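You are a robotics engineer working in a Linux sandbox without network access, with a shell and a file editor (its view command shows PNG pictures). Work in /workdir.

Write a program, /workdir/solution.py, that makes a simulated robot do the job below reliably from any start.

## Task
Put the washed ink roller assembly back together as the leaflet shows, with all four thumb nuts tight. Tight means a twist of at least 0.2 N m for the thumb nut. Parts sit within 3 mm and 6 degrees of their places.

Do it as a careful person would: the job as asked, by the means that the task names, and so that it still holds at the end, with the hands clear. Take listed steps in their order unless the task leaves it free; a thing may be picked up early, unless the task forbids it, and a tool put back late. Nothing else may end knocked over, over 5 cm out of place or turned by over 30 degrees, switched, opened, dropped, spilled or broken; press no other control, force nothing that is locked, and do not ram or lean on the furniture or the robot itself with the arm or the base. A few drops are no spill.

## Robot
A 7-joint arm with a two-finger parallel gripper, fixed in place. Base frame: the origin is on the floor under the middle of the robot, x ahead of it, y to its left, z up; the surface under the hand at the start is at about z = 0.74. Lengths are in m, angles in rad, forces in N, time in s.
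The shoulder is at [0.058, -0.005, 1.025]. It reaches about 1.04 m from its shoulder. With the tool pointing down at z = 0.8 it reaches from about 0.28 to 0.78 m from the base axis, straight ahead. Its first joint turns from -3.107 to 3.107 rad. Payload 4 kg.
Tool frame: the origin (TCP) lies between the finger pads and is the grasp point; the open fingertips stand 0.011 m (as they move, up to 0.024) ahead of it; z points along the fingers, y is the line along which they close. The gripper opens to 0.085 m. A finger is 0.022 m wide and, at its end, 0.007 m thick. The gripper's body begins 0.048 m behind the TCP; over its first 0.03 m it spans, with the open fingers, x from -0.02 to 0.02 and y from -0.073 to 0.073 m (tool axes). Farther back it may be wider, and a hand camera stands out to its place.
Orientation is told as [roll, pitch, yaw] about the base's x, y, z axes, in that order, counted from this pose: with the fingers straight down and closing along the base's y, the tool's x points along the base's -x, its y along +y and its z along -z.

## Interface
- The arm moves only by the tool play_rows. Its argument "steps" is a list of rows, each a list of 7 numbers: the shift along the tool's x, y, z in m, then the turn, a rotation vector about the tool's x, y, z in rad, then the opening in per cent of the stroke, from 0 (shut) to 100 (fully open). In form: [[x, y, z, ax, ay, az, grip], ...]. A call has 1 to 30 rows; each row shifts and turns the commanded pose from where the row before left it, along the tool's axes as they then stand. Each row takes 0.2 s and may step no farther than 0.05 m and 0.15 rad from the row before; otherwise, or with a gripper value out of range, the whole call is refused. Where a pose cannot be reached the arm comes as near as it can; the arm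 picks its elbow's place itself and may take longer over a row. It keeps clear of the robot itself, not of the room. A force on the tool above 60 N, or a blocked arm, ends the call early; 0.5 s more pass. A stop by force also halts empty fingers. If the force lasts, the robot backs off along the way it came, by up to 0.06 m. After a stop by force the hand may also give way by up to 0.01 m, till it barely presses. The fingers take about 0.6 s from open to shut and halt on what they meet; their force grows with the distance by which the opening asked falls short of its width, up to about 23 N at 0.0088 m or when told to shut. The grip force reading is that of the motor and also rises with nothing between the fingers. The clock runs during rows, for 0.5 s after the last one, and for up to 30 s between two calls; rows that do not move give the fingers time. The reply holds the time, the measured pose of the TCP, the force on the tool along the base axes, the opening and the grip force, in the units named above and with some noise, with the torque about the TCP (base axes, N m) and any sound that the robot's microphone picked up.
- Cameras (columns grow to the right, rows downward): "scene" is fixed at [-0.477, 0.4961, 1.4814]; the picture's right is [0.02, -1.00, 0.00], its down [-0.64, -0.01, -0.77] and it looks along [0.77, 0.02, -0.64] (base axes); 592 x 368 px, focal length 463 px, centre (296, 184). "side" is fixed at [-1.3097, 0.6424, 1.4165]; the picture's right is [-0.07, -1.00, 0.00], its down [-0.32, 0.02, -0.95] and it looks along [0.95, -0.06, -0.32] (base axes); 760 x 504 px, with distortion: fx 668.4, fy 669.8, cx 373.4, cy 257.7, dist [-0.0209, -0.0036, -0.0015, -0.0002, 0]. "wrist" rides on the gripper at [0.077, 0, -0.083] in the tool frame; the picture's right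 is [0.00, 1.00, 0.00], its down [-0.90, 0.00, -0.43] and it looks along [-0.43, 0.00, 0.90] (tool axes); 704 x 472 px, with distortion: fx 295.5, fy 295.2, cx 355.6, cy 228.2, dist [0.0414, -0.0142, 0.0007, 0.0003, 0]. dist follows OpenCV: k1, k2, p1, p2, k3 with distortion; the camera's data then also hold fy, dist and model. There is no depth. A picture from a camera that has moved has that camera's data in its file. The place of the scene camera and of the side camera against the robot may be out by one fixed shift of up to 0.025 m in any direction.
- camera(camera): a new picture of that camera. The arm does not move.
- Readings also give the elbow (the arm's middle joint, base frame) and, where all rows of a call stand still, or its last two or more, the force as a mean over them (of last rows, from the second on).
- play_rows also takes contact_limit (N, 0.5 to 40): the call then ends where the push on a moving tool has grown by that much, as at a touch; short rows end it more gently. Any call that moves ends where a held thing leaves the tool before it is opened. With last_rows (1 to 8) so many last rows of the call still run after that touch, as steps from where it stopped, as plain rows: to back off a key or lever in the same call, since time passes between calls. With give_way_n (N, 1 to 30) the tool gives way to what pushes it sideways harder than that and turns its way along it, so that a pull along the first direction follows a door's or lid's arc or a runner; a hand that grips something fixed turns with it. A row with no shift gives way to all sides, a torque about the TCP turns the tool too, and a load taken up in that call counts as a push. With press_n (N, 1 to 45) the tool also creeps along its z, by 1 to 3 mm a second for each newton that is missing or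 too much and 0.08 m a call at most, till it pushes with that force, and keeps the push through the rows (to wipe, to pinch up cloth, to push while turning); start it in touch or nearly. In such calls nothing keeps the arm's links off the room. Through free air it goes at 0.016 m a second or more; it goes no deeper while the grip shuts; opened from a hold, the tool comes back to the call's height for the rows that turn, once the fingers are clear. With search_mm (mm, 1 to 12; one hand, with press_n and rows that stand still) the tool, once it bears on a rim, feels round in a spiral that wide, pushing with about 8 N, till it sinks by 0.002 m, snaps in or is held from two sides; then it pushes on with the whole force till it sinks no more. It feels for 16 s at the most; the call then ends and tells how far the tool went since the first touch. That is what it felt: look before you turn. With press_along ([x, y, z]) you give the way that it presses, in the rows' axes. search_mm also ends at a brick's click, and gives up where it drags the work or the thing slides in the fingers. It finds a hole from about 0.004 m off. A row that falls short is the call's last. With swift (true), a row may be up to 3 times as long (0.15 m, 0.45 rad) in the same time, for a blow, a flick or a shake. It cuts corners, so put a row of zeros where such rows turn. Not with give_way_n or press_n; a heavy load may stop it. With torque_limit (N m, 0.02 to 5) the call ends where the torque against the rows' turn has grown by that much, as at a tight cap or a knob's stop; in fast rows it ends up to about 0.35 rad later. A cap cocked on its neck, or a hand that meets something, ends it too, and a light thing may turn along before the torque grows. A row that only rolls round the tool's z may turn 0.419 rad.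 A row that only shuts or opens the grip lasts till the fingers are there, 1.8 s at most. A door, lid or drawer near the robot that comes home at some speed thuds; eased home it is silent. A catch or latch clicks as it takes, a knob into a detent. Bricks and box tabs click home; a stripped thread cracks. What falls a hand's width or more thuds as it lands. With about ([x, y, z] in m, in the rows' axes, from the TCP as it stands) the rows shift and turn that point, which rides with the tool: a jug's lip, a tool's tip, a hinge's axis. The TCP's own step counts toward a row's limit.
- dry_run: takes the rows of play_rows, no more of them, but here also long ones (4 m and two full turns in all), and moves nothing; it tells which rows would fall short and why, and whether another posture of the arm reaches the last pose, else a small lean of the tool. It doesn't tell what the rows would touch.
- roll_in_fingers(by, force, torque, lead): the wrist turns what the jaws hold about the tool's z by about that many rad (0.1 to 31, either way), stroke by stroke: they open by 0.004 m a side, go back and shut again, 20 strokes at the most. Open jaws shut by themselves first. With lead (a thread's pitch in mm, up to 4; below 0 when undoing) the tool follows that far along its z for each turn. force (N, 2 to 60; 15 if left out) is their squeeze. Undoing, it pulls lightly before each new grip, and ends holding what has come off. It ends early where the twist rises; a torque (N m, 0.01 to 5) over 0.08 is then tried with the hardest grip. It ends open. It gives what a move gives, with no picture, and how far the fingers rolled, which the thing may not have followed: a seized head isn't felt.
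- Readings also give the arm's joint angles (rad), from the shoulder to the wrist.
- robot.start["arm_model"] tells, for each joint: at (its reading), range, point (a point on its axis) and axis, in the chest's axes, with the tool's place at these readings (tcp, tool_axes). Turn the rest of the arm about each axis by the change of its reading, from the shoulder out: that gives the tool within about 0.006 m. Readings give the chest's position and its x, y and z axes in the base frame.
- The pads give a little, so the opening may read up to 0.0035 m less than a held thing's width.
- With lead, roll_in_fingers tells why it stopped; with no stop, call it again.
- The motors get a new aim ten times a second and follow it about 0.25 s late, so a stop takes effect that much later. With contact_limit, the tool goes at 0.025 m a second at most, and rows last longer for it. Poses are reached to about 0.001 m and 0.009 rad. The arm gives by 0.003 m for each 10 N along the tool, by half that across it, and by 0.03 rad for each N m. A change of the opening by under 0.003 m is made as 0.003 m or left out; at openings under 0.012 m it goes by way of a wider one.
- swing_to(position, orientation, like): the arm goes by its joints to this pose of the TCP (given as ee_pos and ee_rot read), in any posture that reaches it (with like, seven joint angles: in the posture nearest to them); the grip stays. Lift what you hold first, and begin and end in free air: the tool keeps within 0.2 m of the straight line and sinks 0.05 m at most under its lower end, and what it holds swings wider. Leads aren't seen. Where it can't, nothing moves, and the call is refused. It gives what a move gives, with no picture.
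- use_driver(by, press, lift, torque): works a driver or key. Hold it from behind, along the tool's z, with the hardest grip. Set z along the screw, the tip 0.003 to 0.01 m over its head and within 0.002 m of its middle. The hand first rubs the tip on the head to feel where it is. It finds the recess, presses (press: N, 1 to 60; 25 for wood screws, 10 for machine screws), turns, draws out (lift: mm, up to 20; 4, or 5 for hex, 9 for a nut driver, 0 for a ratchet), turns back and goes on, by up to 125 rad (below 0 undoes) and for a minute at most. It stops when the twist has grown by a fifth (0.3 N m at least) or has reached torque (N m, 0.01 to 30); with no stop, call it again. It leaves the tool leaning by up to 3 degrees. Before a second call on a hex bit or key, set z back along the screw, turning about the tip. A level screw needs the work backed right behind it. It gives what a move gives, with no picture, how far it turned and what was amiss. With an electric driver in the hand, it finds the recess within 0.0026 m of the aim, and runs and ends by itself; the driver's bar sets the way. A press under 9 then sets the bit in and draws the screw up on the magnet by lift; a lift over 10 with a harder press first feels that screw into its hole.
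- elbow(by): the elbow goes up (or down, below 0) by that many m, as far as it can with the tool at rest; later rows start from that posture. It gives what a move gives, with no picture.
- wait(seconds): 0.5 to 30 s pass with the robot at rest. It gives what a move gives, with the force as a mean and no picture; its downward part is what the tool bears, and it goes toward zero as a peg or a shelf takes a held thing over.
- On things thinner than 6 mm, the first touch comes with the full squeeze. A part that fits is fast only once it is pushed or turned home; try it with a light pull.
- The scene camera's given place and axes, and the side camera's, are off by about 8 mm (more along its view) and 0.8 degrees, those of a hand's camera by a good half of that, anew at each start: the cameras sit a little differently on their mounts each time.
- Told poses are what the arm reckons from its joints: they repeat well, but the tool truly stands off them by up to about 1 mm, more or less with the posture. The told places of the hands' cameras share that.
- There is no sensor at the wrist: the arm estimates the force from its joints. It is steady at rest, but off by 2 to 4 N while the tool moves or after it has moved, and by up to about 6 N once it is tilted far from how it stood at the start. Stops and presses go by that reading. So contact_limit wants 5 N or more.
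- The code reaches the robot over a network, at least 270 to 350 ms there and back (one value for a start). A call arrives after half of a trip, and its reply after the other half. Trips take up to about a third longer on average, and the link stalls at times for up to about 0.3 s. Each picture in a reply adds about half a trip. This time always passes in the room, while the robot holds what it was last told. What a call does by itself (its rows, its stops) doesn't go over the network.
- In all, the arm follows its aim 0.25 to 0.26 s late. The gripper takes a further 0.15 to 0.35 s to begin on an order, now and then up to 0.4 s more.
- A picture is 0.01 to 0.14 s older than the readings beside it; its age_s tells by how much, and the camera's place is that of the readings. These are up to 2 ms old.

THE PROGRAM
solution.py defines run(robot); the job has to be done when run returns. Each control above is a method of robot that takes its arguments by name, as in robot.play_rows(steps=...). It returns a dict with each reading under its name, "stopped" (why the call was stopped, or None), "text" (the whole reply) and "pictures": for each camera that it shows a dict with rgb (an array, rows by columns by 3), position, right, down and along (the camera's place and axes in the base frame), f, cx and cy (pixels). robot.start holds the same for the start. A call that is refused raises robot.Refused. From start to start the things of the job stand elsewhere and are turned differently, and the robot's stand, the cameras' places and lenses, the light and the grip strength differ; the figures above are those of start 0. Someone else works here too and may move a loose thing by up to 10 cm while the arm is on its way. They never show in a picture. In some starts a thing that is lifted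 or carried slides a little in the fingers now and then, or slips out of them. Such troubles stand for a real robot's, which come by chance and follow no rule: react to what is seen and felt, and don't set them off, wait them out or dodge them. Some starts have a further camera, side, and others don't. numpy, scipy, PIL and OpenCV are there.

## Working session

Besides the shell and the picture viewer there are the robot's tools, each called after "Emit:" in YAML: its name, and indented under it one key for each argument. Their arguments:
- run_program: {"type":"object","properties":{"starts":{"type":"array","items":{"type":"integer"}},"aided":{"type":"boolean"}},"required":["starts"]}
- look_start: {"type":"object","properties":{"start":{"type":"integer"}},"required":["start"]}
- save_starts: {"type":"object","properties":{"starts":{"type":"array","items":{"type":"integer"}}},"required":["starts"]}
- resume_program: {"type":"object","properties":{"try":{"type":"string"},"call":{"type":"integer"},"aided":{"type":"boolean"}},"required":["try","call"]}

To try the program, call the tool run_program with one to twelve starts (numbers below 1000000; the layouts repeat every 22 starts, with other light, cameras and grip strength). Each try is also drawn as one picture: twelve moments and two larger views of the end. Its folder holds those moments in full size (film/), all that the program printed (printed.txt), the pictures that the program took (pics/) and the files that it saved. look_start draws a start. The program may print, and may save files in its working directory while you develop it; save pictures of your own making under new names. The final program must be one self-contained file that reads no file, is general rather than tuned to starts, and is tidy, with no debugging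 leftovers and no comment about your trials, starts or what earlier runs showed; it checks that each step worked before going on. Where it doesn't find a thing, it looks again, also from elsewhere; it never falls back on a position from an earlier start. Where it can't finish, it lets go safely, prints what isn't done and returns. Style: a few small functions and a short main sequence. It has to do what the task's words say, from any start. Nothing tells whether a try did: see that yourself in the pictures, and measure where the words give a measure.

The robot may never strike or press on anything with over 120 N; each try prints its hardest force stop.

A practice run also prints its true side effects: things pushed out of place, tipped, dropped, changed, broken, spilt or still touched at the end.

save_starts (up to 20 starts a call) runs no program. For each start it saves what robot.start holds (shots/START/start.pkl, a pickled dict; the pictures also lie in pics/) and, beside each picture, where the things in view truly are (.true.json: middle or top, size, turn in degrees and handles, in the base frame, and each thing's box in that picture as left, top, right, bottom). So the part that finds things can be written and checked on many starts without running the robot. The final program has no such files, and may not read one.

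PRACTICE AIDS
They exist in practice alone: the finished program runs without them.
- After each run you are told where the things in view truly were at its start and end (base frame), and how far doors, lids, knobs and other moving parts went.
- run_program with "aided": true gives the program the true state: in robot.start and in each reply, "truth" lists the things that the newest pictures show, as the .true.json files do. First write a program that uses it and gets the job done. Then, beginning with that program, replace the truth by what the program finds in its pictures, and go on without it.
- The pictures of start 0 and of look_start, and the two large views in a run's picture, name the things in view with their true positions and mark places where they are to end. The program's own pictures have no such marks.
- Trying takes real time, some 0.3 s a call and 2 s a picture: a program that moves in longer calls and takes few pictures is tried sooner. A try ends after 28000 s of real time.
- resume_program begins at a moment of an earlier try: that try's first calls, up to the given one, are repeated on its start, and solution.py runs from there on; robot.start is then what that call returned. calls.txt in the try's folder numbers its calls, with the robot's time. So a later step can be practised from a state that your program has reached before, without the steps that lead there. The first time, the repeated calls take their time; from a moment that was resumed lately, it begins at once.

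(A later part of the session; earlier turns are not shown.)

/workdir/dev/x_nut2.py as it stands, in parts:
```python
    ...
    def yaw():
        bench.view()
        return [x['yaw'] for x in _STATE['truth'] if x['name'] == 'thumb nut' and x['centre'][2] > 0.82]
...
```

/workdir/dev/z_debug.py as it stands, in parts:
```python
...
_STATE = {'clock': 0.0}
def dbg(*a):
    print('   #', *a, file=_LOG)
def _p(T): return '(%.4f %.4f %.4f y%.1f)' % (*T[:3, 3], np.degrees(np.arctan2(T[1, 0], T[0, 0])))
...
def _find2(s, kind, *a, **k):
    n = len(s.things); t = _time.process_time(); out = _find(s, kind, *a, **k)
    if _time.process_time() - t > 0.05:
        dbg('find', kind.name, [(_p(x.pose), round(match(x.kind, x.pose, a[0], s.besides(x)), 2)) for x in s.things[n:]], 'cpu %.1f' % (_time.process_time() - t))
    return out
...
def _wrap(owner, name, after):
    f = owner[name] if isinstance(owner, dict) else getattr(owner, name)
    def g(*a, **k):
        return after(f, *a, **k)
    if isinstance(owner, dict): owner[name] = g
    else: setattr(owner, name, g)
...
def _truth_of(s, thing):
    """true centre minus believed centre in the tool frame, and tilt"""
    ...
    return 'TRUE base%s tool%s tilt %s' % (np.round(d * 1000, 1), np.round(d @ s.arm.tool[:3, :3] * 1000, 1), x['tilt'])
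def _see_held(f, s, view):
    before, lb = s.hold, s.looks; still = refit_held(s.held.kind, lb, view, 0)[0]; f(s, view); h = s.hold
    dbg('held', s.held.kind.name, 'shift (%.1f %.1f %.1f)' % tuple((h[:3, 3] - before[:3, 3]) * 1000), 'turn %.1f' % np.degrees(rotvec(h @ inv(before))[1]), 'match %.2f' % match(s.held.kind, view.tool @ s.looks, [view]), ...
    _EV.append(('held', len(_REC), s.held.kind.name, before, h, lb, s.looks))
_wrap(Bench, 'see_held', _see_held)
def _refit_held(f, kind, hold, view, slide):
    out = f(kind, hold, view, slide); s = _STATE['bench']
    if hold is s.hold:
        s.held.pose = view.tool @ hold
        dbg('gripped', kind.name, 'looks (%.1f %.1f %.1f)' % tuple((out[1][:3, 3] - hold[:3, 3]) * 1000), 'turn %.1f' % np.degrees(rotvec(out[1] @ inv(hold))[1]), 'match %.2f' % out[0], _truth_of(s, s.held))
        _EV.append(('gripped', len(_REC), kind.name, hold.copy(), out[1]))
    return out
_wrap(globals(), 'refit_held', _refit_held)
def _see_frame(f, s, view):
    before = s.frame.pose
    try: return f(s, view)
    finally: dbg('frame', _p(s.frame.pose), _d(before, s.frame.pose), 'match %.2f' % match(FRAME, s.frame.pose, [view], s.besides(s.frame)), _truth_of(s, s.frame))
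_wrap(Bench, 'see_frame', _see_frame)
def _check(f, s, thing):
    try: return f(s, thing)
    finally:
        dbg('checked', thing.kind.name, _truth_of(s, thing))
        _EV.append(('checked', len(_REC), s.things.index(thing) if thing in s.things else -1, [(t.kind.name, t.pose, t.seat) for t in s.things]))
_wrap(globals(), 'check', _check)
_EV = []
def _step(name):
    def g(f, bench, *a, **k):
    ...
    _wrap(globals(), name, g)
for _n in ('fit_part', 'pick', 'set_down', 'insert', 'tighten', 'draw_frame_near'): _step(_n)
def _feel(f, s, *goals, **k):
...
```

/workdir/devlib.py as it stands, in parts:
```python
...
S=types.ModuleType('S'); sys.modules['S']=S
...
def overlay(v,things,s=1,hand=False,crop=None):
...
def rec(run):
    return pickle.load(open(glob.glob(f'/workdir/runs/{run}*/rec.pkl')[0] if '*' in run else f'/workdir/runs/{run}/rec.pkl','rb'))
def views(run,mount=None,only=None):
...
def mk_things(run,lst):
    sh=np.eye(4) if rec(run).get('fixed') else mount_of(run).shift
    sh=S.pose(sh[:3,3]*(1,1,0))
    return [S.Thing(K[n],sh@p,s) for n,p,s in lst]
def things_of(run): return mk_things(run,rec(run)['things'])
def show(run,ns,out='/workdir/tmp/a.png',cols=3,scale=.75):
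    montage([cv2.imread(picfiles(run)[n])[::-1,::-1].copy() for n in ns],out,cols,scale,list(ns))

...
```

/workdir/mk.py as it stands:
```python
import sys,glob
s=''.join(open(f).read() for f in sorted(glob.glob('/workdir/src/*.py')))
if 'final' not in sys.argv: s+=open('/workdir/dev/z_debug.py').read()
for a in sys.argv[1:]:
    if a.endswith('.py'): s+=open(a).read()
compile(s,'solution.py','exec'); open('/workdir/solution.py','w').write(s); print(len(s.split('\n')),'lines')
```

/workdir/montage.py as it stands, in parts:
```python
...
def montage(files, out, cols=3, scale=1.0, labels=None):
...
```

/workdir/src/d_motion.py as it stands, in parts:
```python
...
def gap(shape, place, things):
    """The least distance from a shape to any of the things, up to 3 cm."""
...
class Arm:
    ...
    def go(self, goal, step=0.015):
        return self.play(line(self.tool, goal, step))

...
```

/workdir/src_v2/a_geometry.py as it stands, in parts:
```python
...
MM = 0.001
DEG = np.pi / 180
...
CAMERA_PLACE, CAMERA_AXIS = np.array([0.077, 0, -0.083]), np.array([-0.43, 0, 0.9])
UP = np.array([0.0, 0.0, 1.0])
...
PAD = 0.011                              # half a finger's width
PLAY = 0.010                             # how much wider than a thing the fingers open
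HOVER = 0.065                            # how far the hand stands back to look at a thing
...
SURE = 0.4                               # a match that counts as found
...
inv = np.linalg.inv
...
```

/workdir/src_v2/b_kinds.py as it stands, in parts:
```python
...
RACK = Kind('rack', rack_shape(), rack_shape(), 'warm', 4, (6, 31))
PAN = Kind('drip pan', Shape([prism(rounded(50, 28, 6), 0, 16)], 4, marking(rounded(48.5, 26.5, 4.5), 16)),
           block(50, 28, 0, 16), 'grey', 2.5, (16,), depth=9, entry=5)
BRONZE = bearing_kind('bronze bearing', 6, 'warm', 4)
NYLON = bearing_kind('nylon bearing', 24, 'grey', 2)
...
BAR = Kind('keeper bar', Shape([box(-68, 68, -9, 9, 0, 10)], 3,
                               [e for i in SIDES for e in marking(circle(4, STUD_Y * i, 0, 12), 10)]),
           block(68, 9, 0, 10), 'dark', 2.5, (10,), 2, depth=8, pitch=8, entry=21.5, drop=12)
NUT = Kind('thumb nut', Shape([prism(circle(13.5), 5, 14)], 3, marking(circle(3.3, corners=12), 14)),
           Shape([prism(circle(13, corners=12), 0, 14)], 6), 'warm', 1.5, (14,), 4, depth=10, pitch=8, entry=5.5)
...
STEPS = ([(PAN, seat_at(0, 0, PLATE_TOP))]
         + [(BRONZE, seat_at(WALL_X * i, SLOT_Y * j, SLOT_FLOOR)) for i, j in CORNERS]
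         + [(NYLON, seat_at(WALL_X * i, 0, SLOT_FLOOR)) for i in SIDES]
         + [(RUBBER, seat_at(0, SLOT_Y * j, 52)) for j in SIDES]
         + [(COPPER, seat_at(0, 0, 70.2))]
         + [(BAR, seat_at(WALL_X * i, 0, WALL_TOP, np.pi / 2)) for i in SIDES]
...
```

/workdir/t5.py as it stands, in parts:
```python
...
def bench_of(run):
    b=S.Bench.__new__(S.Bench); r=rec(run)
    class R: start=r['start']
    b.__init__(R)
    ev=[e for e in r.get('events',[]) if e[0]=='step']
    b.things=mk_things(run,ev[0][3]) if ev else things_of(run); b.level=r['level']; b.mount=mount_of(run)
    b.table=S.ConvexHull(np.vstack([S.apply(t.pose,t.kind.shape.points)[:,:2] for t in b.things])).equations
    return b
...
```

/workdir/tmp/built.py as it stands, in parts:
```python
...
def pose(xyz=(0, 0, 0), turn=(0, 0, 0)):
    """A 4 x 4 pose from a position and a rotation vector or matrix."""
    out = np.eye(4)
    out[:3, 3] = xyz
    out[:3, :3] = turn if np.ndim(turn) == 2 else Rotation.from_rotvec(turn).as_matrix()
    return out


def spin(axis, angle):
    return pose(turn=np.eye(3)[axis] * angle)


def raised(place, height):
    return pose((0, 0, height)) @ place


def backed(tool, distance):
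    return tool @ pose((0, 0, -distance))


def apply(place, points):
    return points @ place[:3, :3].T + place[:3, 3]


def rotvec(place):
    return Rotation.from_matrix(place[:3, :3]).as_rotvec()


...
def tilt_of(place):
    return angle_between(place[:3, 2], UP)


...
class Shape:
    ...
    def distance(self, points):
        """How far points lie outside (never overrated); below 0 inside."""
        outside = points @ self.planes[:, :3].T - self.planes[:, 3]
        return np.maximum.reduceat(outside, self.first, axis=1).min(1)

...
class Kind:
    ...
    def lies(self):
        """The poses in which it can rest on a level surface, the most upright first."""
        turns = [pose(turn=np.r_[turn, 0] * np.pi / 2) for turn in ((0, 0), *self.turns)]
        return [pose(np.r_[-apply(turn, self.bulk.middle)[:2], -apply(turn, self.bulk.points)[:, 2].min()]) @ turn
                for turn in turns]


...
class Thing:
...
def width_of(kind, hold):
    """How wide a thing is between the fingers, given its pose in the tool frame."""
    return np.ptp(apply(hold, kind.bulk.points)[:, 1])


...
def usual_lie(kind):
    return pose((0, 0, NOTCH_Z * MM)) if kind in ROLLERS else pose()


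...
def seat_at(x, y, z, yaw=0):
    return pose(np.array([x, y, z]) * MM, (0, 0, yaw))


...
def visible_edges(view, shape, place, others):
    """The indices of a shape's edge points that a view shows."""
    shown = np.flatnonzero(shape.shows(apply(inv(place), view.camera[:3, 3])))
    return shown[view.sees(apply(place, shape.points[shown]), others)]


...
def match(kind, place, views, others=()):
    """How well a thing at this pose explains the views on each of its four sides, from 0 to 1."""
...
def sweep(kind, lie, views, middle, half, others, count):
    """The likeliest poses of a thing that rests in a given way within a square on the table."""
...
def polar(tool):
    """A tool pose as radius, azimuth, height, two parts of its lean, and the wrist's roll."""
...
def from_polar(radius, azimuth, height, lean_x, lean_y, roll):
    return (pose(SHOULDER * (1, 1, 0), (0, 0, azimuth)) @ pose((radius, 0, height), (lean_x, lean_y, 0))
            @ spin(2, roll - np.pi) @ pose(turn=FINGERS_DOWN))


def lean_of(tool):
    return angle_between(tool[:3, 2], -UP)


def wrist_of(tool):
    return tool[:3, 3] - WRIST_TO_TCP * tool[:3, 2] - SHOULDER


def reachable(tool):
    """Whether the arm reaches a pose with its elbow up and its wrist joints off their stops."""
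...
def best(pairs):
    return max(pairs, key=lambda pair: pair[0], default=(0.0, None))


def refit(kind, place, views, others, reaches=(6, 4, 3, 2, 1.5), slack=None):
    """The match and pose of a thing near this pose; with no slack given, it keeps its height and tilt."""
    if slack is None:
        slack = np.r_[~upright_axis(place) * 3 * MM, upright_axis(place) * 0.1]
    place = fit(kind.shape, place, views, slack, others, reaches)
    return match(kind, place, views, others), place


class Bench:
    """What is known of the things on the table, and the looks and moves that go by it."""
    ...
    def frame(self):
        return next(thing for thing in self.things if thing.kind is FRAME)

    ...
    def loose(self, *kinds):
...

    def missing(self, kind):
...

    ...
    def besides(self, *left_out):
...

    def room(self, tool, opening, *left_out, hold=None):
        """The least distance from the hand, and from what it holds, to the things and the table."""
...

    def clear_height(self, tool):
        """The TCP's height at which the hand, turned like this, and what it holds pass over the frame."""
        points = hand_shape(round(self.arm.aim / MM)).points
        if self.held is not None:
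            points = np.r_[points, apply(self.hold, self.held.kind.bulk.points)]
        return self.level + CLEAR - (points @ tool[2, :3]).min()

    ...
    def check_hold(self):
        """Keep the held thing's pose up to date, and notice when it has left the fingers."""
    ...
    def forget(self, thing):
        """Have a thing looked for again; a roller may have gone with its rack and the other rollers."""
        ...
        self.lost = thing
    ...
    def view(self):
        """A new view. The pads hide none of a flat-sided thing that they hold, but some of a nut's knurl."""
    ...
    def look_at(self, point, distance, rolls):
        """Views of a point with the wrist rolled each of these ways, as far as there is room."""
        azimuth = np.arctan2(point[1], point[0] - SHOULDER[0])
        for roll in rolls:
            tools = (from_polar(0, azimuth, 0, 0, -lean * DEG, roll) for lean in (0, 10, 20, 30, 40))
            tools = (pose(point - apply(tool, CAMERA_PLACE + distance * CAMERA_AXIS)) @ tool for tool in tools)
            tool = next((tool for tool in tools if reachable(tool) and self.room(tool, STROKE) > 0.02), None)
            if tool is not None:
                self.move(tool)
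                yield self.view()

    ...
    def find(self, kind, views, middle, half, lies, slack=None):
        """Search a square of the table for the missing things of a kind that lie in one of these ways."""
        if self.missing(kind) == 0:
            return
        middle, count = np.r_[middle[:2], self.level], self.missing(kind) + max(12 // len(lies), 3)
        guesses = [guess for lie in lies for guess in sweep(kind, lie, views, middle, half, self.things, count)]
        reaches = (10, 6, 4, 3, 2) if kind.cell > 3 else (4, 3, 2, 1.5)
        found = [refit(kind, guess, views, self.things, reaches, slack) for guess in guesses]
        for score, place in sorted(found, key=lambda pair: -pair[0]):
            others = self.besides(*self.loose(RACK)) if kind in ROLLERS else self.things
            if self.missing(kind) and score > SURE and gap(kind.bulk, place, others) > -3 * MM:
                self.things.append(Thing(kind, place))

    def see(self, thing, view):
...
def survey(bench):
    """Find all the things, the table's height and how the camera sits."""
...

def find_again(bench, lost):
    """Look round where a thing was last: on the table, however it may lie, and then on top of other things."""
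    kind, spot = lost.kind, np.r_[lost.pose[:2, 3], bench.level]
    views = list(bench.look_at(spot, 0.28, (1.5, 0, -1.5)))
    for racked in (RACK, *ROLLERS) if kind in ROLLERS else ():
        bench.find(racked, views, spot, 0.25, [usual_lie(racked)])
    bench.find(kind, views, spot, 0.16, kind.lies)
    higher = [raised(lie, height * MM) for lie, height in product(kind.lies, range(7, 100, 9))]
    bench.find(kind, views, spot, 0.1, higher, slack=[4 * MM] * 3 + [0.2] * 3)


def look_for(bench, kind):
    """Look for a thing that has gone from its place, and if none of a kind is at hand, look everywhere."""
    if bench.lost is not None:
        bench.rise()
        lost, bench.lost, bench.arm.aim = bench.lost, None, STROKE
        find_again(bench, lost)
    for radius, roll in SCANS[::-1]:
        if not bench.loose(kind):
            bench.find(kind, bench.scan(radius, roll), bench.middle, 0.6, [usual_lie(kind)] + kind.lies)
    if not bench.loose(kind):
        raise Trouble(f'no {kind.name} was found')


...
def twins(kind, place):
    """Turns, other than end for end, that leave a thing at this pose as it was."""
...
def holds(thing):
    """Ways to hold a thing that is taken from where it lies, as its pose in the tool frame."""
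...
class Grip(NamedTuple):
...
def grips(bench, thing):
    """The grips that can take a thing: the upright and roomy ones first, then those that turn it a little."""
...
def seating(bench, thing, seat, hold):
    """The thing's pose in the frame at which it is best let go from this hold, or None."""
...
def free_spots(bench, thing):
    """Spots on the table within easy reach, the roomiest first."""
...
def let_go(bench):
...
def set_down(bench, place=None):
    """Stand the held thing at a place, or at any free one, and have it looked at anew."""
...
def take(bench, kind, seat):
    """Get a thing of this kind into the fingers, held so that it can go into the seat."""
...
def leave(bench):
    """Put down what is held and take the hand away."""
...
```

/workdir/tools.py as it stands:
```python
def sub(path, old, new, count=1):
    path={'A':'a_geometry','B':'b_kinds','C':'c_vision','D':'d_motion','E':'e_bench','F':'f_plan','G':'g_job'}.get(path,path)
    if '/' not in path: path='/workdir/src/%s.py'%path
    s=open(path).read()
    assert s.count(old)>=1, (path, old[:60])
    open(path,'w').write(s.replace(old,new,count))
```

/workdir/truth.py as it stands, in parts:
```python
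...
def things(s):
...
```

```bash
cd /workdir && python - <<'EOF'
from t5 import *
b=bench_of('011_start33')
print('frame',S.polar(b.frame.pose)[:2],yaw(b.frame.pose),'leaflet',b.loose(S.LEAFLET)[0].pose[:3,3],yaw(b.loose(S.LEAFLET)[0].pose))
for t in b.loose(S.BAR):
    print(t.pose[:3,3].round(3),'r %.3f'%S.polar(t.pose)[0],'rel yaw %.0f'%(yaw(t.pose)-np.degrees(S.polar(t.pose)[1])),len(list(S.grips(b,t))))
    for hold in S.holds(t):
        tool=t.pose@S.inv(hold); w=S.width_of(t.kind,hold); span=np.linalg.norm(S.wrist_of(tool))
        if span<.76: print('   %.0f span %.3f'%(np.degrees(S.lean_of(tool)),span),S.polar(tool)[5].round(2),[bool(S.reachable(x)) for x in (tool,S.backed(tool,.065),S.raised(tool,.03))],[round(1000*b.room(S.backed(tool,k),w+.01,t)) for k in (0,.02,.04,.065)],[S.seating(b,t,s,hold) is not None for k,s in S.STEPS if k is S.BAR])
print()
for s in range(22):
    T=truth.things(s); out=[]
    for x in T:
        if x['name'] in('roller frame',): continue
        r=np.hypot(x['centre'][0]-.06,x['centre'][1])
        if r>.72 and 'nut' not in x['name']: out.append('%s r%.2f y%.0f'%(x['name'][:3],r,(x['yaw']-np.degrees(np.arctan2(x['centre'][1],x['centre'][0]-.06))+90)%180-90))
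    print(s,len(T),out)
EOF
```

```text
frame [0.68313178 0.9494712 ] 126.87133793925692 leaflet [0.61126318 0.56909441 0.74016101] 45.20940986119356
[0.365 0.741 0.74 ] r 0.801 rel yaw -80 0
[0.226 0.532 0.74 ] r 0.557 rel yaw 57 40
   0 span 0.559 1.0 [True, True, True] [7, 27, 30, 30] [True, False]
   0 span 0.559 -2.14 [True, True, True] [7, 27, 30, 30] [True, False]
   10 span 0.591 1.0 [True, True, True] [6, 26, 30, 30] [False, False]
   10 span 0.531 -2.14 [True, True, True] [6, 26, 30, 30] [False, False]
   10 span 0.531 1.0 [True, True, True] [6, 26, 30, 30] [True, True]
   10 span 0.591 -2.14 [True, True, True] [6, 26, 30, 30] [True, True]
   20 span 0.624 1.0 [True, True, True] [6, 25, 30, 30] [False, False]
   20 span 0.507 -2.13 [True, True, True] [6, 25, 30, 30] [False, False]
   20 span 0.507 1.01 [True, True, True] [6, 25, 30, 30] [True, True]
   20 span 0.624 -2.15 [True, True, True] [6, 25, 30, 30] [True, True]
   32 span 0.665 0.99 [True, True, True] [6, 23, 30, 30] [False, False]
   32 span 0.487 -2.13 [True, True, True] [6, 22, 30, 30] [False, False]
   32 span 0.487 1.01 [True, True, True] [6, 23, 30, 30] [False, False]
   32 span 0.665 -2.15 [True, False, True] [6, 23, 30, 30] [False, False]
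   45 span 0.708 0.99 [True, False, True] [1, 15, 12, 22] [False, False]
   45 span 0.476 -2.13 [False, False, False] [-10, -5, 7, 19] [False, False]
   45 span 0.476 1.02 [True, True, True] [6, 21, 30, 30] [False, False]
   45 span 0.708 -2.15 [False, False, False] [6, 21, 30, 30] [False, False]
   56 span 0.744 0.98 [False, False, False] [-25, -14, -13, -7] [False, False]
   56 span 0.478 -2.12 [False, False, False] [-26, -22, -12, 1] [False, False]
   56 span 0.478 1.02 [True, True, True] [-8, 3, 10, 21] [False, False]
   56 span 0.744 -2.16 [False, False, False] [6, 17, 16, 22] [False, False]

0 16 ['bro r0.76 y71', 'kee r0.84 y-74']
1 16 []
2 16 ['nyl r0.74 y46', 'kee r0.82 y71', 'kee r0.76 y18']
3 18 ['cop r0.75 y-42', 'cop r0.75 y-42']
4 16 ['nyl r0.80 y2']
5 18 ['kee r0.74 y61', 'kee r0.79 y-79']
6 16 ['nyl r0.81 y60']
7 16 ['nyl r0.72 y11', 'kee r0.73 y-45', 'kee r0.80 y46']
8 16 ['kee r0.77 y-66']
9 16 ['bro r0.75 y84', 'kee r0.72 y45']
10 21 ['kee r0.81 y62']
11 16 ['bro r0.72 y-57', 'nyl r0.84 y-45', 'cop r0.72 y-80', 'kee r0.80 y10']
12 20 ['bro r0.75 y-86', 'nyl r0.76 y33']
13 19 ['nyl r0.89 y62', 'nyl r0.89 y62']
14 16 ['kee r0.74 y89']
15 16 ['kee r0.77 y63', 'kee r0.76 y-72']
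16 16 ['nyl r0.76 y-59']
17 17 ['kee r0.76 y-39', 'kee r0.76 y-39']
18 16 ['kee r0.80 y38']
19 16 ['bro r0.75 y23', 'kee r0.75 y77', 'kee r0.73 y-55']
20 16 ['bro r0.72 y-64', 'nyl r0.75 y4', 'kee r0.81 y-80']
21 16 ['bro r0.72 y6', 'kee r0.76 y49']
```

```bash
cd /workdir && python - <<'EOF'
from tools import sub
sub('F','''def grips(bench, thing):
    """The grips that can take a thing: the upright and roomy ones first, then those that turn it a little."""
    kind, turns, options, tight = thing.kind, twins(thing.kind, thing.pose), [], []
    for hold, twin, skew in product(holds(thing), turns, (0,) if len(turns) > 1 else (0, -0.25, 0.25)):
        middle = pose(apply(thing.pose, kind.bulk.middle))
        place = middle @ spin(2, skew) @ inv(middle) @ thing.pose @ twin
        grip = Grip(place @ inv(hold), hold, width_of(kind, hold) + PLAY + 0.026 * abs(skew))
        options.append((lean_of(grip.tool) + 2 * abs(skew) + 0.01 * abs(polar(grip.tool)[5]), skew, grip))
    for _, skew, grip in sorted(options, key=lambda option: option[0]):
        if not all(map(reachable, (grip.tool, backed(grip.tool, HOVER), raised(grip.tool, 0.03)))):
            continue
        if skew and gap(kind.bulk, grip.tool @ grip.hold, bench.besides(thing)) < 2 * MM:
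            continue
''','''def skewed(thing, angle):
    middle = pose(apply(thing.pose, thing.kind.bulk.middle))
    return middle @ spin(2, angle) @ inv(middle) @ thing.pose


def within_reach(tool):
    """Whether the hand can come to a pose along its fingers, and leave it upward."""
    return all(map(reachable, (tool, backed(tool, HOVER), raised(tool, 0.03))))


def grips(bench, thing):
    """The grips that can take a thing: the upright and roomy ones first, then those that turn it as they shut."""
    kind, turns, options, tight = thing.kind, twins(thing.kind, thing.pose), [], []
    skews = np.arange(-4, 5) / 4 if kind is BAR else (0,) if len(turns) > 1 else (0, -0.25, 0.25)
    for hold, twin, skew in product(holds(thing), turns, skews):
        opening = (width_of(kind, hold) + 2 * PAD * abs(np.sin(skew))) / np.cos(skew) + PLAY
        grip = Grip(skewed(thing, skew) @ twin @ inv(hold), hold, opening)
        options.append((lean_of(grip.tool) + 2 * abs(skew) + 0.01 * abs(polar(grip.tool)[5]), skew, grip))
    for _, skew, grip in sorted(options, key=lambda option: option[0]):
        swept = (skewed(thing, skew * share) for share in (1, 0.5) if skew)
        if not within_reach(grip.tool) or any(gap(kind.bulk, place, bench.besides(thing)) < 2 * MM for place in swept):
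            continue
''')
sub('F','''            if (all(map(reachable, (tool, backed(tool, HOVER), raised(tool, 0.03))))
                    and gap(kind.bulk, place, bench.besides(thing, *racks)) > 0.012
''','''            if (within_reach(tool) and gap(kind.bulk, place, bench.besides(thing, *racks)) > 0.012
''')
sub('F','''    rests = [pose(spot) @ lie for spot in free_spots(bench, thing)]
    places = [[pose(rest[:3, 3] * (1, 1, 0), (0, 0, yaw * DEG)) @ pose(rest[:3, 3] * UP, rest[:3, :3])
               for yaw in range(0, 360, 30)] for rest in rests]
''','''    places = [[pose(spot, (0, 0, yaw * DEG)) @ lie for yaw in range(0, 360, 30)] for spot in free_spots(bench, thing)]
''')
EOF
python t5.py 011_start33; grep "# find" runs/011_start50/trace.txt | head -12 | cut -c1-250
cat > t13.py <<'EOF'
from t5 import *
run=sys.argv[1]; b=bench_of(run); first=[e for e in rec(run)['events'] if e[0]=='step'][0][1]
V=views(run,only=set(range(first+1))); V=list(V.values())
b.things=[b.frame]
for k in S.KINDS:
    n=len(b.things); b.find(k,V,b.middle,.6,[S.usual_lie(k)])
    print(k.name,[round(S.match(t.kind,t.pose,V,b.besides(t)),2) for t in b.things[n:]],'MISSING' if b.missing(k) else '',end='; ')
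print()
if len(sys.argv)>2: montage([overlay(v,b.things) for v in V],'tmp/a.png',4,.5)
EOF
python t13.py 011_start50 x
```

```text
011_start33 dri:0 bro:0 bro:10 bro:10 bro:0 nyl:0 nyl:45 [r0.84->r0.51 tilt0 lean45] nyl:10 rub:0 rub:0 cop:12/h7 kee:20/h6 kee:10/h6 thu:10/s20@10 thu:0/s20@0 thu:10/s19@32 thu:0/s20@0
   t 2.5
   # find leaflet [('(0.7216 0.0084 0.7400 y0.4)', 0.5)] cpu 1.7
   # find leaflet [('(0.7240 0.0042 0.7396 y0.9)', 0.49)] cpu 3.9
   # find rack [('(0.4898 -0.2475 0.7396 y90.1)', 0.56)] cpu 4.6
   # find rubber roller [('(0.4889 -0.2468 0.7686 y90.0)', 0.55)] cpu 1.8
   # find copper roller [] cpu 1.8
   # find drip pan [('(0.4100 0.0430 0.7396 y-43.0)', 0.56)] cpu 2.8
   # find keeper bar [('(0.4537 0.5192 0.7396 y-11.9)', 0.74), ('(0.5545 0.3266 0.7396 y10.5)', 0.7)] cpu 3.2
   # find bronze bearing [('(0.4391 0.1400 0.7396 y-65.3)', 0.55), ('(0.4552 0.2830 0.7396 y97.9)', 0.55), ('(0.5614 0.1994 0.7396 y-20.0)', 0.52), ('(0.6013 0.3909 0.7396 y43.1)', 0.47)] cpu 2.9
   # find nylon bearing [('(0.6394 0.2475 0.7396 y29.2)', 0.53), ('(0.8259 0.2682 0.7396 y79.8)', 0.41)] cpu 2.6
   # find thumb nut [('(0.6237 -0.3876 0.7396 y-0.0)', 0.74), ('(0.4827 0.4273 0.7396 y0.6)', 0.73), ('(0.6833 0.4415 0.7396 y0.2)', 0.71), ('(0.5596 -0.3905 0.7396 y0.0)', 0.7)] cpu 1.3
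   # find bronze bearing [('(0.6010 0.3907 0.7396 y41.8)', 0.44)] cpu 0.4
   # find bronze bearing [] cpu 0.4
roller frame [] ; leaflet [0.49] ; rack [0.57] ; rubber roller [0.55] MISSING; copper roller [] MISSING; drip pan [0.55] ; keeper bar [0.74, 0.73] ; bronze bearing [0.56, 0.55, 0.52, 0.48] ; nylon bearing [0.52] MISSING; thumb nut [0.73, 0.73, 0.7, 0.69] ; 
```

View /workdir/tmp/a.png

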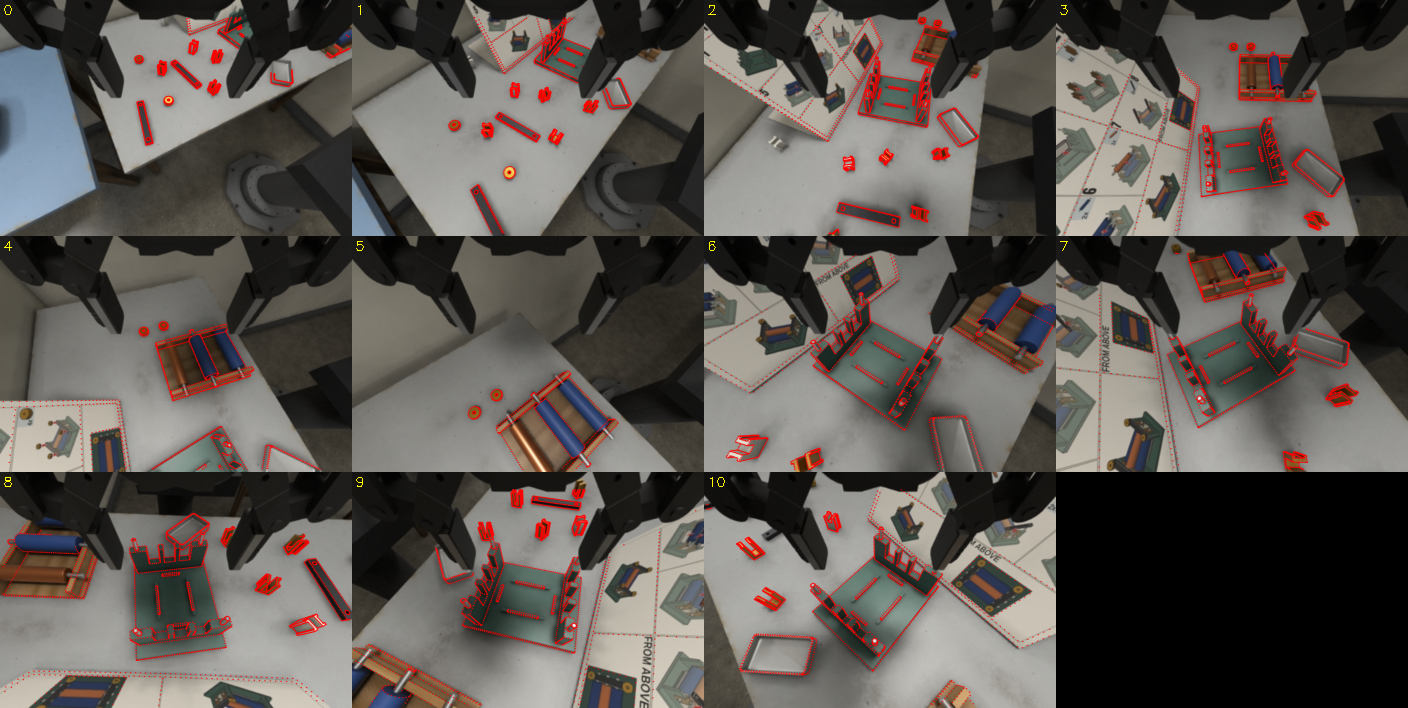

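```bash
cd /workdir && python - <<'EOF'
from t5 import *
run='011_start50'; b=bench_of(run); first=[e for e in rec(run)['events'] if e[0]=='step'][0][1]
V=list(views(run,only=set(range(first+1))).values())
ny=b.loose(S.NYLON); b.things=b.besides(*ny)
mid=np.r_[b.middle[:2],b.level]
G=S.sweep(S.NYLON,S.pose(),V,mid,.6,b.things,14)
for g in G:
    a,p=S.refit(S.NYLON,g,V,b.things,(4,3,2,1.5)); a2,p2=S.refit(S.NYLON,g,V,b.things,(3,2,1.5)); print(g[:2,3].round(3),round(yaw(g)),'%.2f %.2f'%(a,a2),round(yaw(p)),'%.0f'%(1000*S.gap(S.NYLON.bulk,p,b.things)))
print([(x['centre'],x['yaw']) for x in truth.things(50) if 'nylon' in x['name']])
R=b.loose(S.RACK)[0]; b.things=b.besides(*b.loose(S.RUBBER))
for k in S.ROLLERS: print([round(S.refit(k,R.pose@S.seat_at(0,y,29),V,b.things,(4,3,2,1.5))[0],2) for y in S.NOTCHES_Y])
EOF
```

```text
[0.64  0.249] 28 0.52 0.52 29 30
[0.826 0.27 ] 80 0.40 0.40 79 30
[0.562 0.201] -17 0.00 0.00 -21 -0
[0.441 0.142] -62 0.00 0.00 -64 -0
[0.456 0.285] 95 0.00 0.00 97 -0
[0.601 0.393] 43 0.00 0.00 43 -0
[0.384 0.52 ] -17 0.14 0.14 -25 -7
[ 0.478 -0.317] -10 0.28 0.28 -8 -6
[ 0.588 -0.315] -2 0.00 0.00 -4 -6
[0.37  0.537] 73 0.10 0.10 81 4
[ 0.405 -0.317] -10 0.00 0.00 -11 -6
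[ 0.58 -0.17] -2 0.00 0.00 -2 -6
[ 0.478 -0.171] 5 0.00 0.00 7 -6
[ 0.432 -0.173] -10 0.00 0.00 -10 -6
[([0.64, 0.25, 0.758], 29.0), ([0.827, 0.271, 0.758], 79.0)]
[0.0, 0.55, 0.49]
[0.46, 0.0, 0.0]
```

```bash
cd /workdir && python - <<'EOF'
from tools import sub
sub('E','''    def find(self, kind, views, middle, half, lies, slack=None):
        """Search a square of the table for the missing things of a kind that lie in one of these ways."""
''','''    def notches(self, kind):
        """The places that the rack has for a thing of this kind."""
        return [rack.pose @ seat_at(0, y, NOTCH_Z) for rack in self.loose(RACK) for y in NOTCHES_Y if kind in ROLLERS]

    def find(self, kind, views, middle, half, lies, least=LIKELY, slack=None):
        """Search a square of the table for the missing things of a kind that lie in one of these ways."""
''')
sub('E','''        found = [refit(kind, guess, views, self.things, reaches, slack) for guess in guesses]
''','''        found = [refit(kind, guess, views, self.things, reaches, slack) for guess in guesses + self.notches(kind)]
''')
sub('E',"if self.missing(kind) and score > SURE and gap","if self.missing(kind) and score > least and gap")
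sub('E',"bench.find(kind, views, spot, 0.16, kind.lies)","bench.find(kind, views, spot, 0.16, kind.lies, SURE)")
sub('E',"higher, slack=[4 * MM] * 3 + [0.2] * 3)","higher, SURE, [4 * MM] * 3 + [0.2] * 3)")
sub('E',"bench.find(racked, views, spot, 0.25, [usual_lie(racked)])","bench.find(racked, views, spot, 0.25, [usual_lie(racked)], SURE)")
sub('F','''    racks = bench.loose(RACK) if kind in ROLLERS else []
    notches = [[rack.pose @ seat_at(0, y, NOTCH_Z, end) for end in (0, np.pi)] for rack in racks for y in NOTCHES_Y]
    for turned in notches + places:
''','''    others = bench.besides(thing, *(bench.loose(RACK) if kind in ROLLERS else ()))
    for turned in [[notch, notch @ spin(2, np.pi)] for notch in bench.notches(kind)] + places:
''')
sub('F',"gap(kind.bulk, place, bench.besides(thing, *racks)) > 0.012","gap(kind.bulk, place, others) > 0.012")
EOF
cat > t14.py <<'EOF'
from t5 import *
def test(run,ns,kind,near,ev):
    b=bench_of(run); e=[e for e in rec(run)['events'] if e[0]=='step' and e[1]<=ev][-1]; b.things=mk_things(run,e[3])
    V=list(views(run,only=set(ns)).values())
    lost=min(b.loose(kind) or [t for t in b.things if t.kind is kind],key=lambda t:np.linalg.norm(t.pose[:2,3]-near)); b.things.remove(lost)
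    spot=np.r_[near[0]+.03,near[1]+.02,b.level]; t0=time.time()
    out=[]
    for i,lie in enumerate(kind.lies):
        for g in S.sweep(kind,lie,V,spot,.16,b.things,4):
            a,p=S.refit(kind,g,V,b.things,(4,3,2,1.5))
            if S.gap(kind.bulk,p,b.things)>-.003: out.append((round(a,2),i,S.apply(p,kind.bulk.middle)[:2].round(3).tolist(),p[:2,2].round(1).tolist(),p))
    out.sort(key=lambda o:-o[0]); print(run,'%.1fs'%(time.time()-t0),[o[:4] for o in out[:5]])
    return [overlay(v,[S.Thing(kind,out[0][4])],4,crop=15) for v in V if len(S.visible_edges(v,kind.shape,out[0][4],[]))>8]
if __name__=='__main__':
    ims=test('011_start50',(71,73),S.BRONZE,(.412,.271),66)+test('011_start64',(55,57),S.BRONZE,(.314,.547),50)+test('011_start26',(227,236,256,265),S.NUT,(.532,.306),300)
    montage([cv2.resize(i,(300,300)) for i in ims],'tmp/a.png',4,1)
EOF
python t13.py 011_start50; python t14.py
```

```text
roller frame [] ; leaflet [0.49] ; rack [0.57] ; rubber roller [0.0, 0.0] ; copper roller [0.45] ; drip pan [0.55] ; keeper bar [0.74, 0.73] ; bronze bearing [0.56, 0.55, 0.52, 0.48] ; nylon bearing [0.52, 0.4] ; thumb nut [0.73, 0.73, 0.71, 0.7] ; 
011_start50 2.3s [(0.56, 1, [0.411, 0.271], [-0.7, -0.7]), (0.56, 2, [0.411, 0.271], [0.7, 0.7]), (0.4, 4, [0.411, 0.271], [-0.7, -0.7]), (0.38, 3, [0.411, 0.271], [0.7, 0.7]), (0.24, 2, [0.401, 0.282], [0.8, 0.6])]
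011_start64 2.3s [(0.5, 0, [0.305, 0.636], [-0.0, 0.0]), (0.44, 2, [0.475, 0.398], [-0.7, -0.7]), (0.44, 5, [0.305, 0.636], [0.0, 0.0]), (0.43, 1, [0.475, 0.398], [0.7, 0.7]), (0.37, 1, [0.314, 0.547], [0.7, 0.7])]
011_start26 0.6s [(0.6, 3, [0.531, 0.306], [0.0, -0.0]), (0.44, 0, [0.532, 0.306], [-0.0, 0.0]), (0.2, 1, [0.528, 0.305], [1.0, 0.3]), (0.12, 1, [0.462, 0.233], [0.5, -0.9]), (0.1, 2, [0.466, 0.235], [0.4, -0.9])]
```

View /workdir/tmp/a.png

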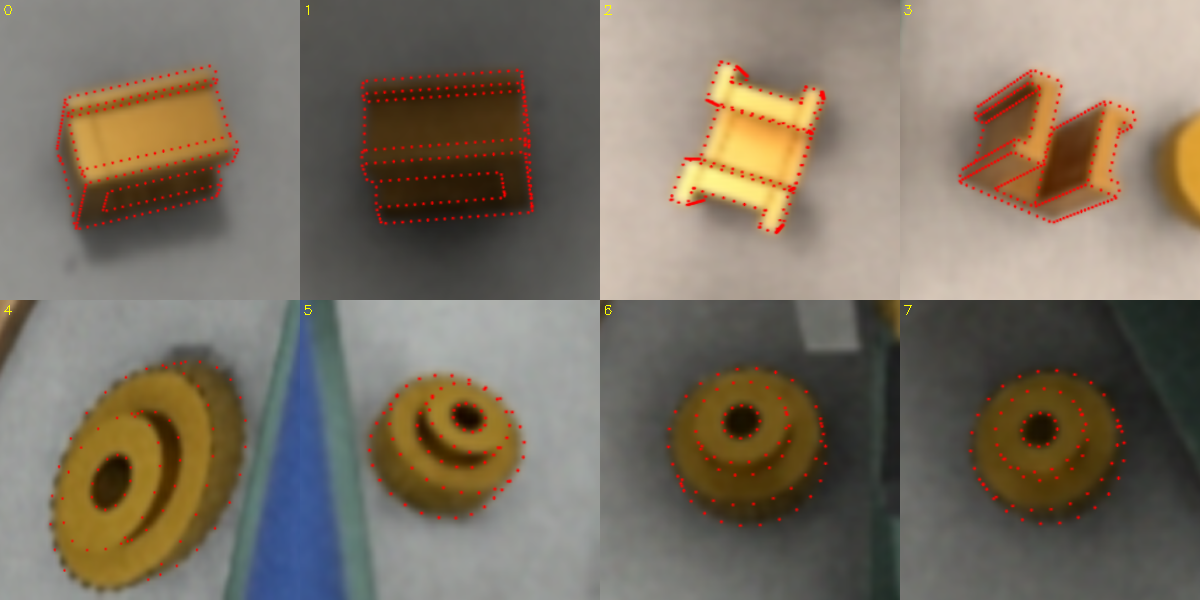

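```bash
cd /workdir && python - <<'EOF'
from tools import sub
sub('E','''            others = self.besides(*self.loose(RACK)) if kind in ROLLERS else self.things
            if self.missing(kind) and score > least and gap(kind.bulk, place, others) > -3 * MM:
                self.things.append(Thing(kind, place))
''','''            if self.missing(kind) and score > least and self.is_free(kind, place, -3 * MM):
                self.things.append(Thing(kind, place))
''')
sub('E','''    def clear_height(self, tool):''','''    def is_free(self, kind, place, margin, *left_out):
        """Whether a thing at this pose would keep a margin to all others, a roller's rack aside."""
        others = self.besides(*left_out, *(self.loose(RACK) if kind in ROLLERS else ()))
        middle = apply(place, kind.bulk.middle[None])
        return gap(kind.bulk, place, others) > margin and all(
            other.kind.bulk.distance(apply(inv(other.pose), middle))[0] > 0 for other in others)

    def clear_height(self, tool):''')
sub('F','''    others = bench.besides(thing, *(bench.loose(RACK) if kind in ROLLERS else ()))
''','')
sub('F',"gap(kind.bulk, place, others) > 0.012","bench.is_free(kind, place, 0.012, thing)")
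sub('F',"any(gap(kind.bulk, place, bench.besides(thing)) < 2 * MM for place in swept)","not all(bench.is_free(kind, place, 2 * MM, thing) for place in swept)")
sub('E','''            tools = (from_polar(0, azimuth, 0, 0, -lean * DEG, roll) for lean in (0, 10, 20, 30, 40))
            tools = (pose(point - apply(tool, CAMERA_PLACE + distance * CAMERA_AXIS)) @ tool for tool in tools)
''','''            turns = [from_polar(0, azimuth, 0, 0, -lean * DEG, roll) for lean in (0, 10, 20, 30, 40)]
            tools = (pose(point - apply(turn, CAMERA_PLACE + (distance + more) * CAMERA_AXIS)) @ turn
                     for turn, more in product(turns, (0, 0.03, 0.06)))
''')
sub('E','''def look_for(bench, kind):''','''def look_closer(bench, thing):
    """Tell from close views all round which way up a thing lies."""
    kind = thing.kind
    views = list(bench.look_at(apply(thing.pose, kind.bulk.middle), 0.17, (-2.3, -0.8, 0.8, 2.3)))
    centred = pose(kind.bulk.middle)
    flips = [centred @ spin(axis, angle) @ inv(centred) for axis, angle in ((0, 0), (0, np.pi))]
    score, place = best(refit(kind, thing.pose @ flip, views, bench.besides(thing), (4, 3, 2, 1.5)) for flip in flips)
    if score > LIKELY:
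        thing.pose = place


def look_for(bench, kind):''')
sub('E','''        find_again(bench, lost)
''','''        known = bench.besides()
        find_again(bench, lost)
        for thing in bench.besides(*known):
            if thing.kind.turns:
                look_closer(bench, thing)
''')
s=open('dev/z_debug.py').read()
i=s.index("def _see_held(f, s, view):"); j=s.index("def _see_frame(")
s=s[:i]+'''def _see_held(f, s, view):
    before = s.hold; f(s, view); h = s.hold
    dbg('held', s.held.kind.name, 'shift (%.1f %.1f %.1f)' % tuple((h[:3, 3] - before[:3, 3]) * 1000), 'turn %.1f' % np.degrees(rotvec(h @ inv(before))[1]), 'match %.2f' % match(s.held.kind, view.tool @ h, [view]), _truth_of(s, s.held))
    _EV.append(('held', len(_REC), s.held.kind.name, before, h))
_wrap(Bench, 'see_held', _see_held)
def _sits(f, s, thing, views):
    out = f(s, thing, views)
    dbg('sits', out, np.round([refit(thing.kind, raised(thing.pose, h * MM), views, s.besides(thing), (2, 1.5))[0] for h in (0, 5, 10, 20)], 2))
    return out
_wrap(Bench, 'sits', _sits)
def _turn(f, arm, tools, stepwise):
    out = f(arm, tools, stepwise)
    if stepwise: dbg('twists', out[0].round(2).tolist(), 'ptp %.1f' % (np.ptp(out[1]) * 1000))
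    return out
_wrap(globals(), 'turn_nut', _turn)
def _closer(f, s, thing):
    global refit
    old = refit; sc = []
    def spy(*a, **k):
        r = old(*a, **k); sc.append(round(r[0], 3)); return r
    refit = spy
    try: f(s, thing)
    finally: refit = old
    dbg('closer', thing.kind.name, sc, 'tilt %.0f' % np.degrees(tilt_of(thing.pose)), thing.pose[:3, 2].round(1), _truth_of(s, thing))
_wrap(globals(), 'look_closer', _closer)
'''+s[j:]
s=s.replace("('fit_part', 'pick', 'set_down', 'insert', 'tighten', 'draw_frame_near')","('fit_part', 'pick', 'set_down', 'insert', 'tighten', 'find_again', 'leave')")
s=s.replace("[(_p(x.pose), round(","[(_p(x.pose), 'tilt %.0f' % np.degrees(tilt_of(x.pose)), round(")
s=s.replace("""    try: return f(s, view)
    finally: dbg('frame',""","""    try: return f(s, view)
    finally: dbg('frame',""")
open('dev/z_debug.py','w').write(s)
EOF
cat > dev/x_drop.py <<'EOF'
def _drop_test(robot):
    bench = Bench(robot); arm = bench.arm
    survey(bench)
    for kind in (BRONZE, NYLON, NUT, BRONZE, NUT, BAR, PAN, NYLON):
        seat = next(s for k, s in STEPS if k is kind)
        try:
            take(bench, kind, seat); thing = bench.held
            arm.go(raised(arm.tool, 0.06))
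            arm.go(arm.tool @ spin(1, -0.5 if kind in (NUT, BRONZE, NYLON) else 0.1) @ spin(0, 0.3 * (kind is NYLON)))
            bench.check_hold(); let_go(bench); arm.go(raised(arm.tool, 0.02)); bench.view(); bench.forget(thing)
            others = bench.loose(kind)
            for other in others: other.seat = inv(bench.frame.pose) @ other.pose
            t0, log = _STATE['clock'], []
            for attempt in range(3):
                try:
                    if bench.held is not None: set_down(bench)
                    take(bench, kind, seat); break
                except Trouble as trouble: log.append(str(trouble))
            for other in others: other.seat = None
            if bench.held is not None:
                bench.view(); print(kind.name, '%.0fs' % (_STATE['clock'] - t0), _truth_of(bench, bench.held), log)
                thing = bench.held; set_down(bench); bench.lost = None; bench.things.append(thing)
            else: print(kind.name, 'FAILED', log)
        except Trouble as trouble: print(kind.name, 'trouble', trouble)
    leave(bench)
_run = _drop_test
EOF
python t13.py 011_start50; python mk.py dev/x_drop.py
```

```text
roller frame [] ; leaflet [0.49] ; rack [0.57] ; rubber roller [0.56, 0.49] ; copper roller [0.45] ; drip pan [0.55] ; keeper bar [0.74, 0.73] ; bronze bearing [0.56, 0.55, 0.52, 0.48] ; nylon bearing [0.52, 0.4] ; thumb nut [0.73, 0.73, 0.71, 0.7] ; 
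1517 lines
```

Emit:
run_program:
  starts: [1,8,16]
  aided: true

```text
start 1: the program ran to its end; ended at 309 s after 127 calls; force stops 0; side effects: none; picture: runs/016_start1/film.png
truly, at the start (base frame, m): roller frame middle [0.325, 0.434, 0.789], turned -43.0 degrees; drip pan middle [0.296, 0.236, 0.748], turned -149.0 degrees; bronze bearing middle [0.174, 0.313, 0.758], turned -54.0 degrees; bronze bearing middle [0.243, 0.549, 0.758], turned -5.0 degrees; nylon bearing middle [0.18, 0.418, 0.758], turned -95.0 degrees; nylon bearing middle [0.126, 0.572, 0.758], turned 174.0 degrees; bronze bearing middle [0.143, 0.388, 0.758], turned -90.0 degrees; bronze bearing middle [0.186, 0.575, 0.758], turned 40.0 degrees; rubber roller middle [0.48, 0.193, 0.769], turned -55.0 degrees; copper roller middle [0.541, 0.236, 0.769], turned -55.0 degrees; rubber roller middle [0.419, 0.15, 0.769], turned -55.0 degrees; keeper bar middle [0.055, 0.713, 0.745], turned -155.0 degrees; keeper bar middle [0.033, 0.574, 0.745], turned -136.0 degrees; thumb nut middle [-0.083, 0.661, 0.747], turned 82.0 degrees; thumb nut middle [-0.054, 0.553, 0.747], turned -37.0 degrees; thumb nut middle [0.535, 0.034, 0.747], turned 128.0 degrees
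truly, at the end (base frame, m): roller frame middle [0.325, 0.434, 0.789], turned -43.0 degrees; drip pan middle [0.296, 0.236, 0.748], turned -149.0 degrees; bronze bearing middle [0.174, 0.313, 0.758], turned -54.0 degrees; bronze bearing middle [0.254, 0.629, 0.758], turned -8.0 degrees; nylon bearing middle [0.222, 0.501, 0.749], turned 173.0 degrees; nylon bearing middle [0.126, 0.572, 0.758], turned 174.0 degrees; bronze bearing middle [0.143, 0.388, 0.758], turned -90.0 degrees; bronze bearing middle [0.186, 0.575, 0.758], turned 40.0 degrees; rubber roller middle [0.48, 0.193, 0.769], turned -55.0 degrees; copper roller middle [0.541, 0.236, 0.769], turned -55.0 degrees; rubber roller middle [0.419, 0.15, 0.769], turned -55.0 degrees; keeper bar middle [0.055, 0.713, 0.745], turned -155.0 degrees; keeper bar middle [0.033, 0.574, 0.745], turned -136.0 degrees; thumb nut middle [-0.083, 0.661, 0.747], turned 82.0 degrees; thumb nut middle [-0.054, 0.553, 0.747], turned -37.0 degrees; thumb nut middle [0.535, 0.034, 0.747], turned 128.0 degrees
bronze bearing trouble the bronze bearing could not be gripped
nylon bearing 61s TRUE base[ 1.1 -1.3 -4.6] tool[-4.2  0.3  2.4] tilt 15 ['the arm stopped on its way: None', 'the arm stopped on its way: None', 'the arm stopped on its way: None']
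nylon bearing trouble the arm stopped on its way: None
thumb nut trouble the arm stopped on its way: None
bronze bearing trouble the arm stopped on its way: None
thumb nut trouble the arm stopped on its way: None
keeper bar trouble the arm stopped on its way: None
drip pan trouble the arm stopped on its way: None
nylon bearing trouble the arm stopped on its way: None
things 19 clock 309 cpu 54 rss 321

start 8: the program ran to its end; ended at 2918 s after 943 calls; force stops 0; side effects: none; picture: runs/016_start8/film.png
truly, at the start (base frame, m): roller frame middle [0.42, 0.36, 0.789], turned -48.0 degrees; drip pan middle [0.229, 0.287, 0.748], turned 138.0 degrees; bronze bearing middle [0.303, 0.472, 0.758], turned -56.0 degrees; bronze bearing middle [0.025, 0.583, 0.758], turned 129.0 degrees; nylon bearing middle [0.133, 0.37, 0.758], turned -75.0 degrees; nylon bearing middle [-0.043, 0.572, 0.758], turned -51.0 degrees; bronze bearing middle [0.092, 0.541, 0.758], turned -1.0 degrees; bronze bearing middle [0.041, 0.518, 0.758], turned -122.0 degrees; rubber roller middle [0.522, 0.11, 0.769], turned -28.0 degrees; copper roller middle [0.557, 0.176, 0.769], turned -28.0 degrees; rubber roller middle [0.486, 0.044, 0.769], turned -28.0 degrees; keeper bar middle [0.206, 0.586, 0.745], turned -30.0 degrees; keeper bar middle [0.297, 0.737, 0.745], turned 6.0 degrees; thumb nut middle [0.254, 0.45, 0.747], turned -146.0 degrees; thumb nut middle [0.208, 0.399, 0.747], turned -159.0 degrees; thumb nut middle [0.629, -0.094, 0.747], turned -14.0 degrees
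truly, at the end (base frame, m): 
bronze bearing FAILED ['the bronze bearing is not where it was', 'the bronze bearing cannot be reached', 'the bronze bearing is not where it was']
nylon bearing 72s TRUE base[-0.4 -0.2 -0.5] tool[-0.6  0.  -0.2] tilt 0 ['the arm stopped on its way: None', 'the arm stopped on its way: None', 'the arm stopped on its way: None']
nylon bearing trouble the arm stopped on its way: None
thumb nut trouble the thumb nut is not where it was
bronze bearing 774s TRUE base[-1.  -0.3  0.4] tool[-1.  -0.2 -0.4] tilt 0 ['no bronze bearing can be held as its seat needs']
thumb nut FAILED ['no thumb nut can be held as its seat needs', 'no thumb nut can be held as its seat needs', 'no thumb nut can be held as its seat needs']
keeper bar 26s  []
drip pan 50s  []
nylon bearing trouble the nylon bearing is not where it was
things 16 clock 2918 cpu 814 rss 321

start 16: the simulator could not run this start; take another
```

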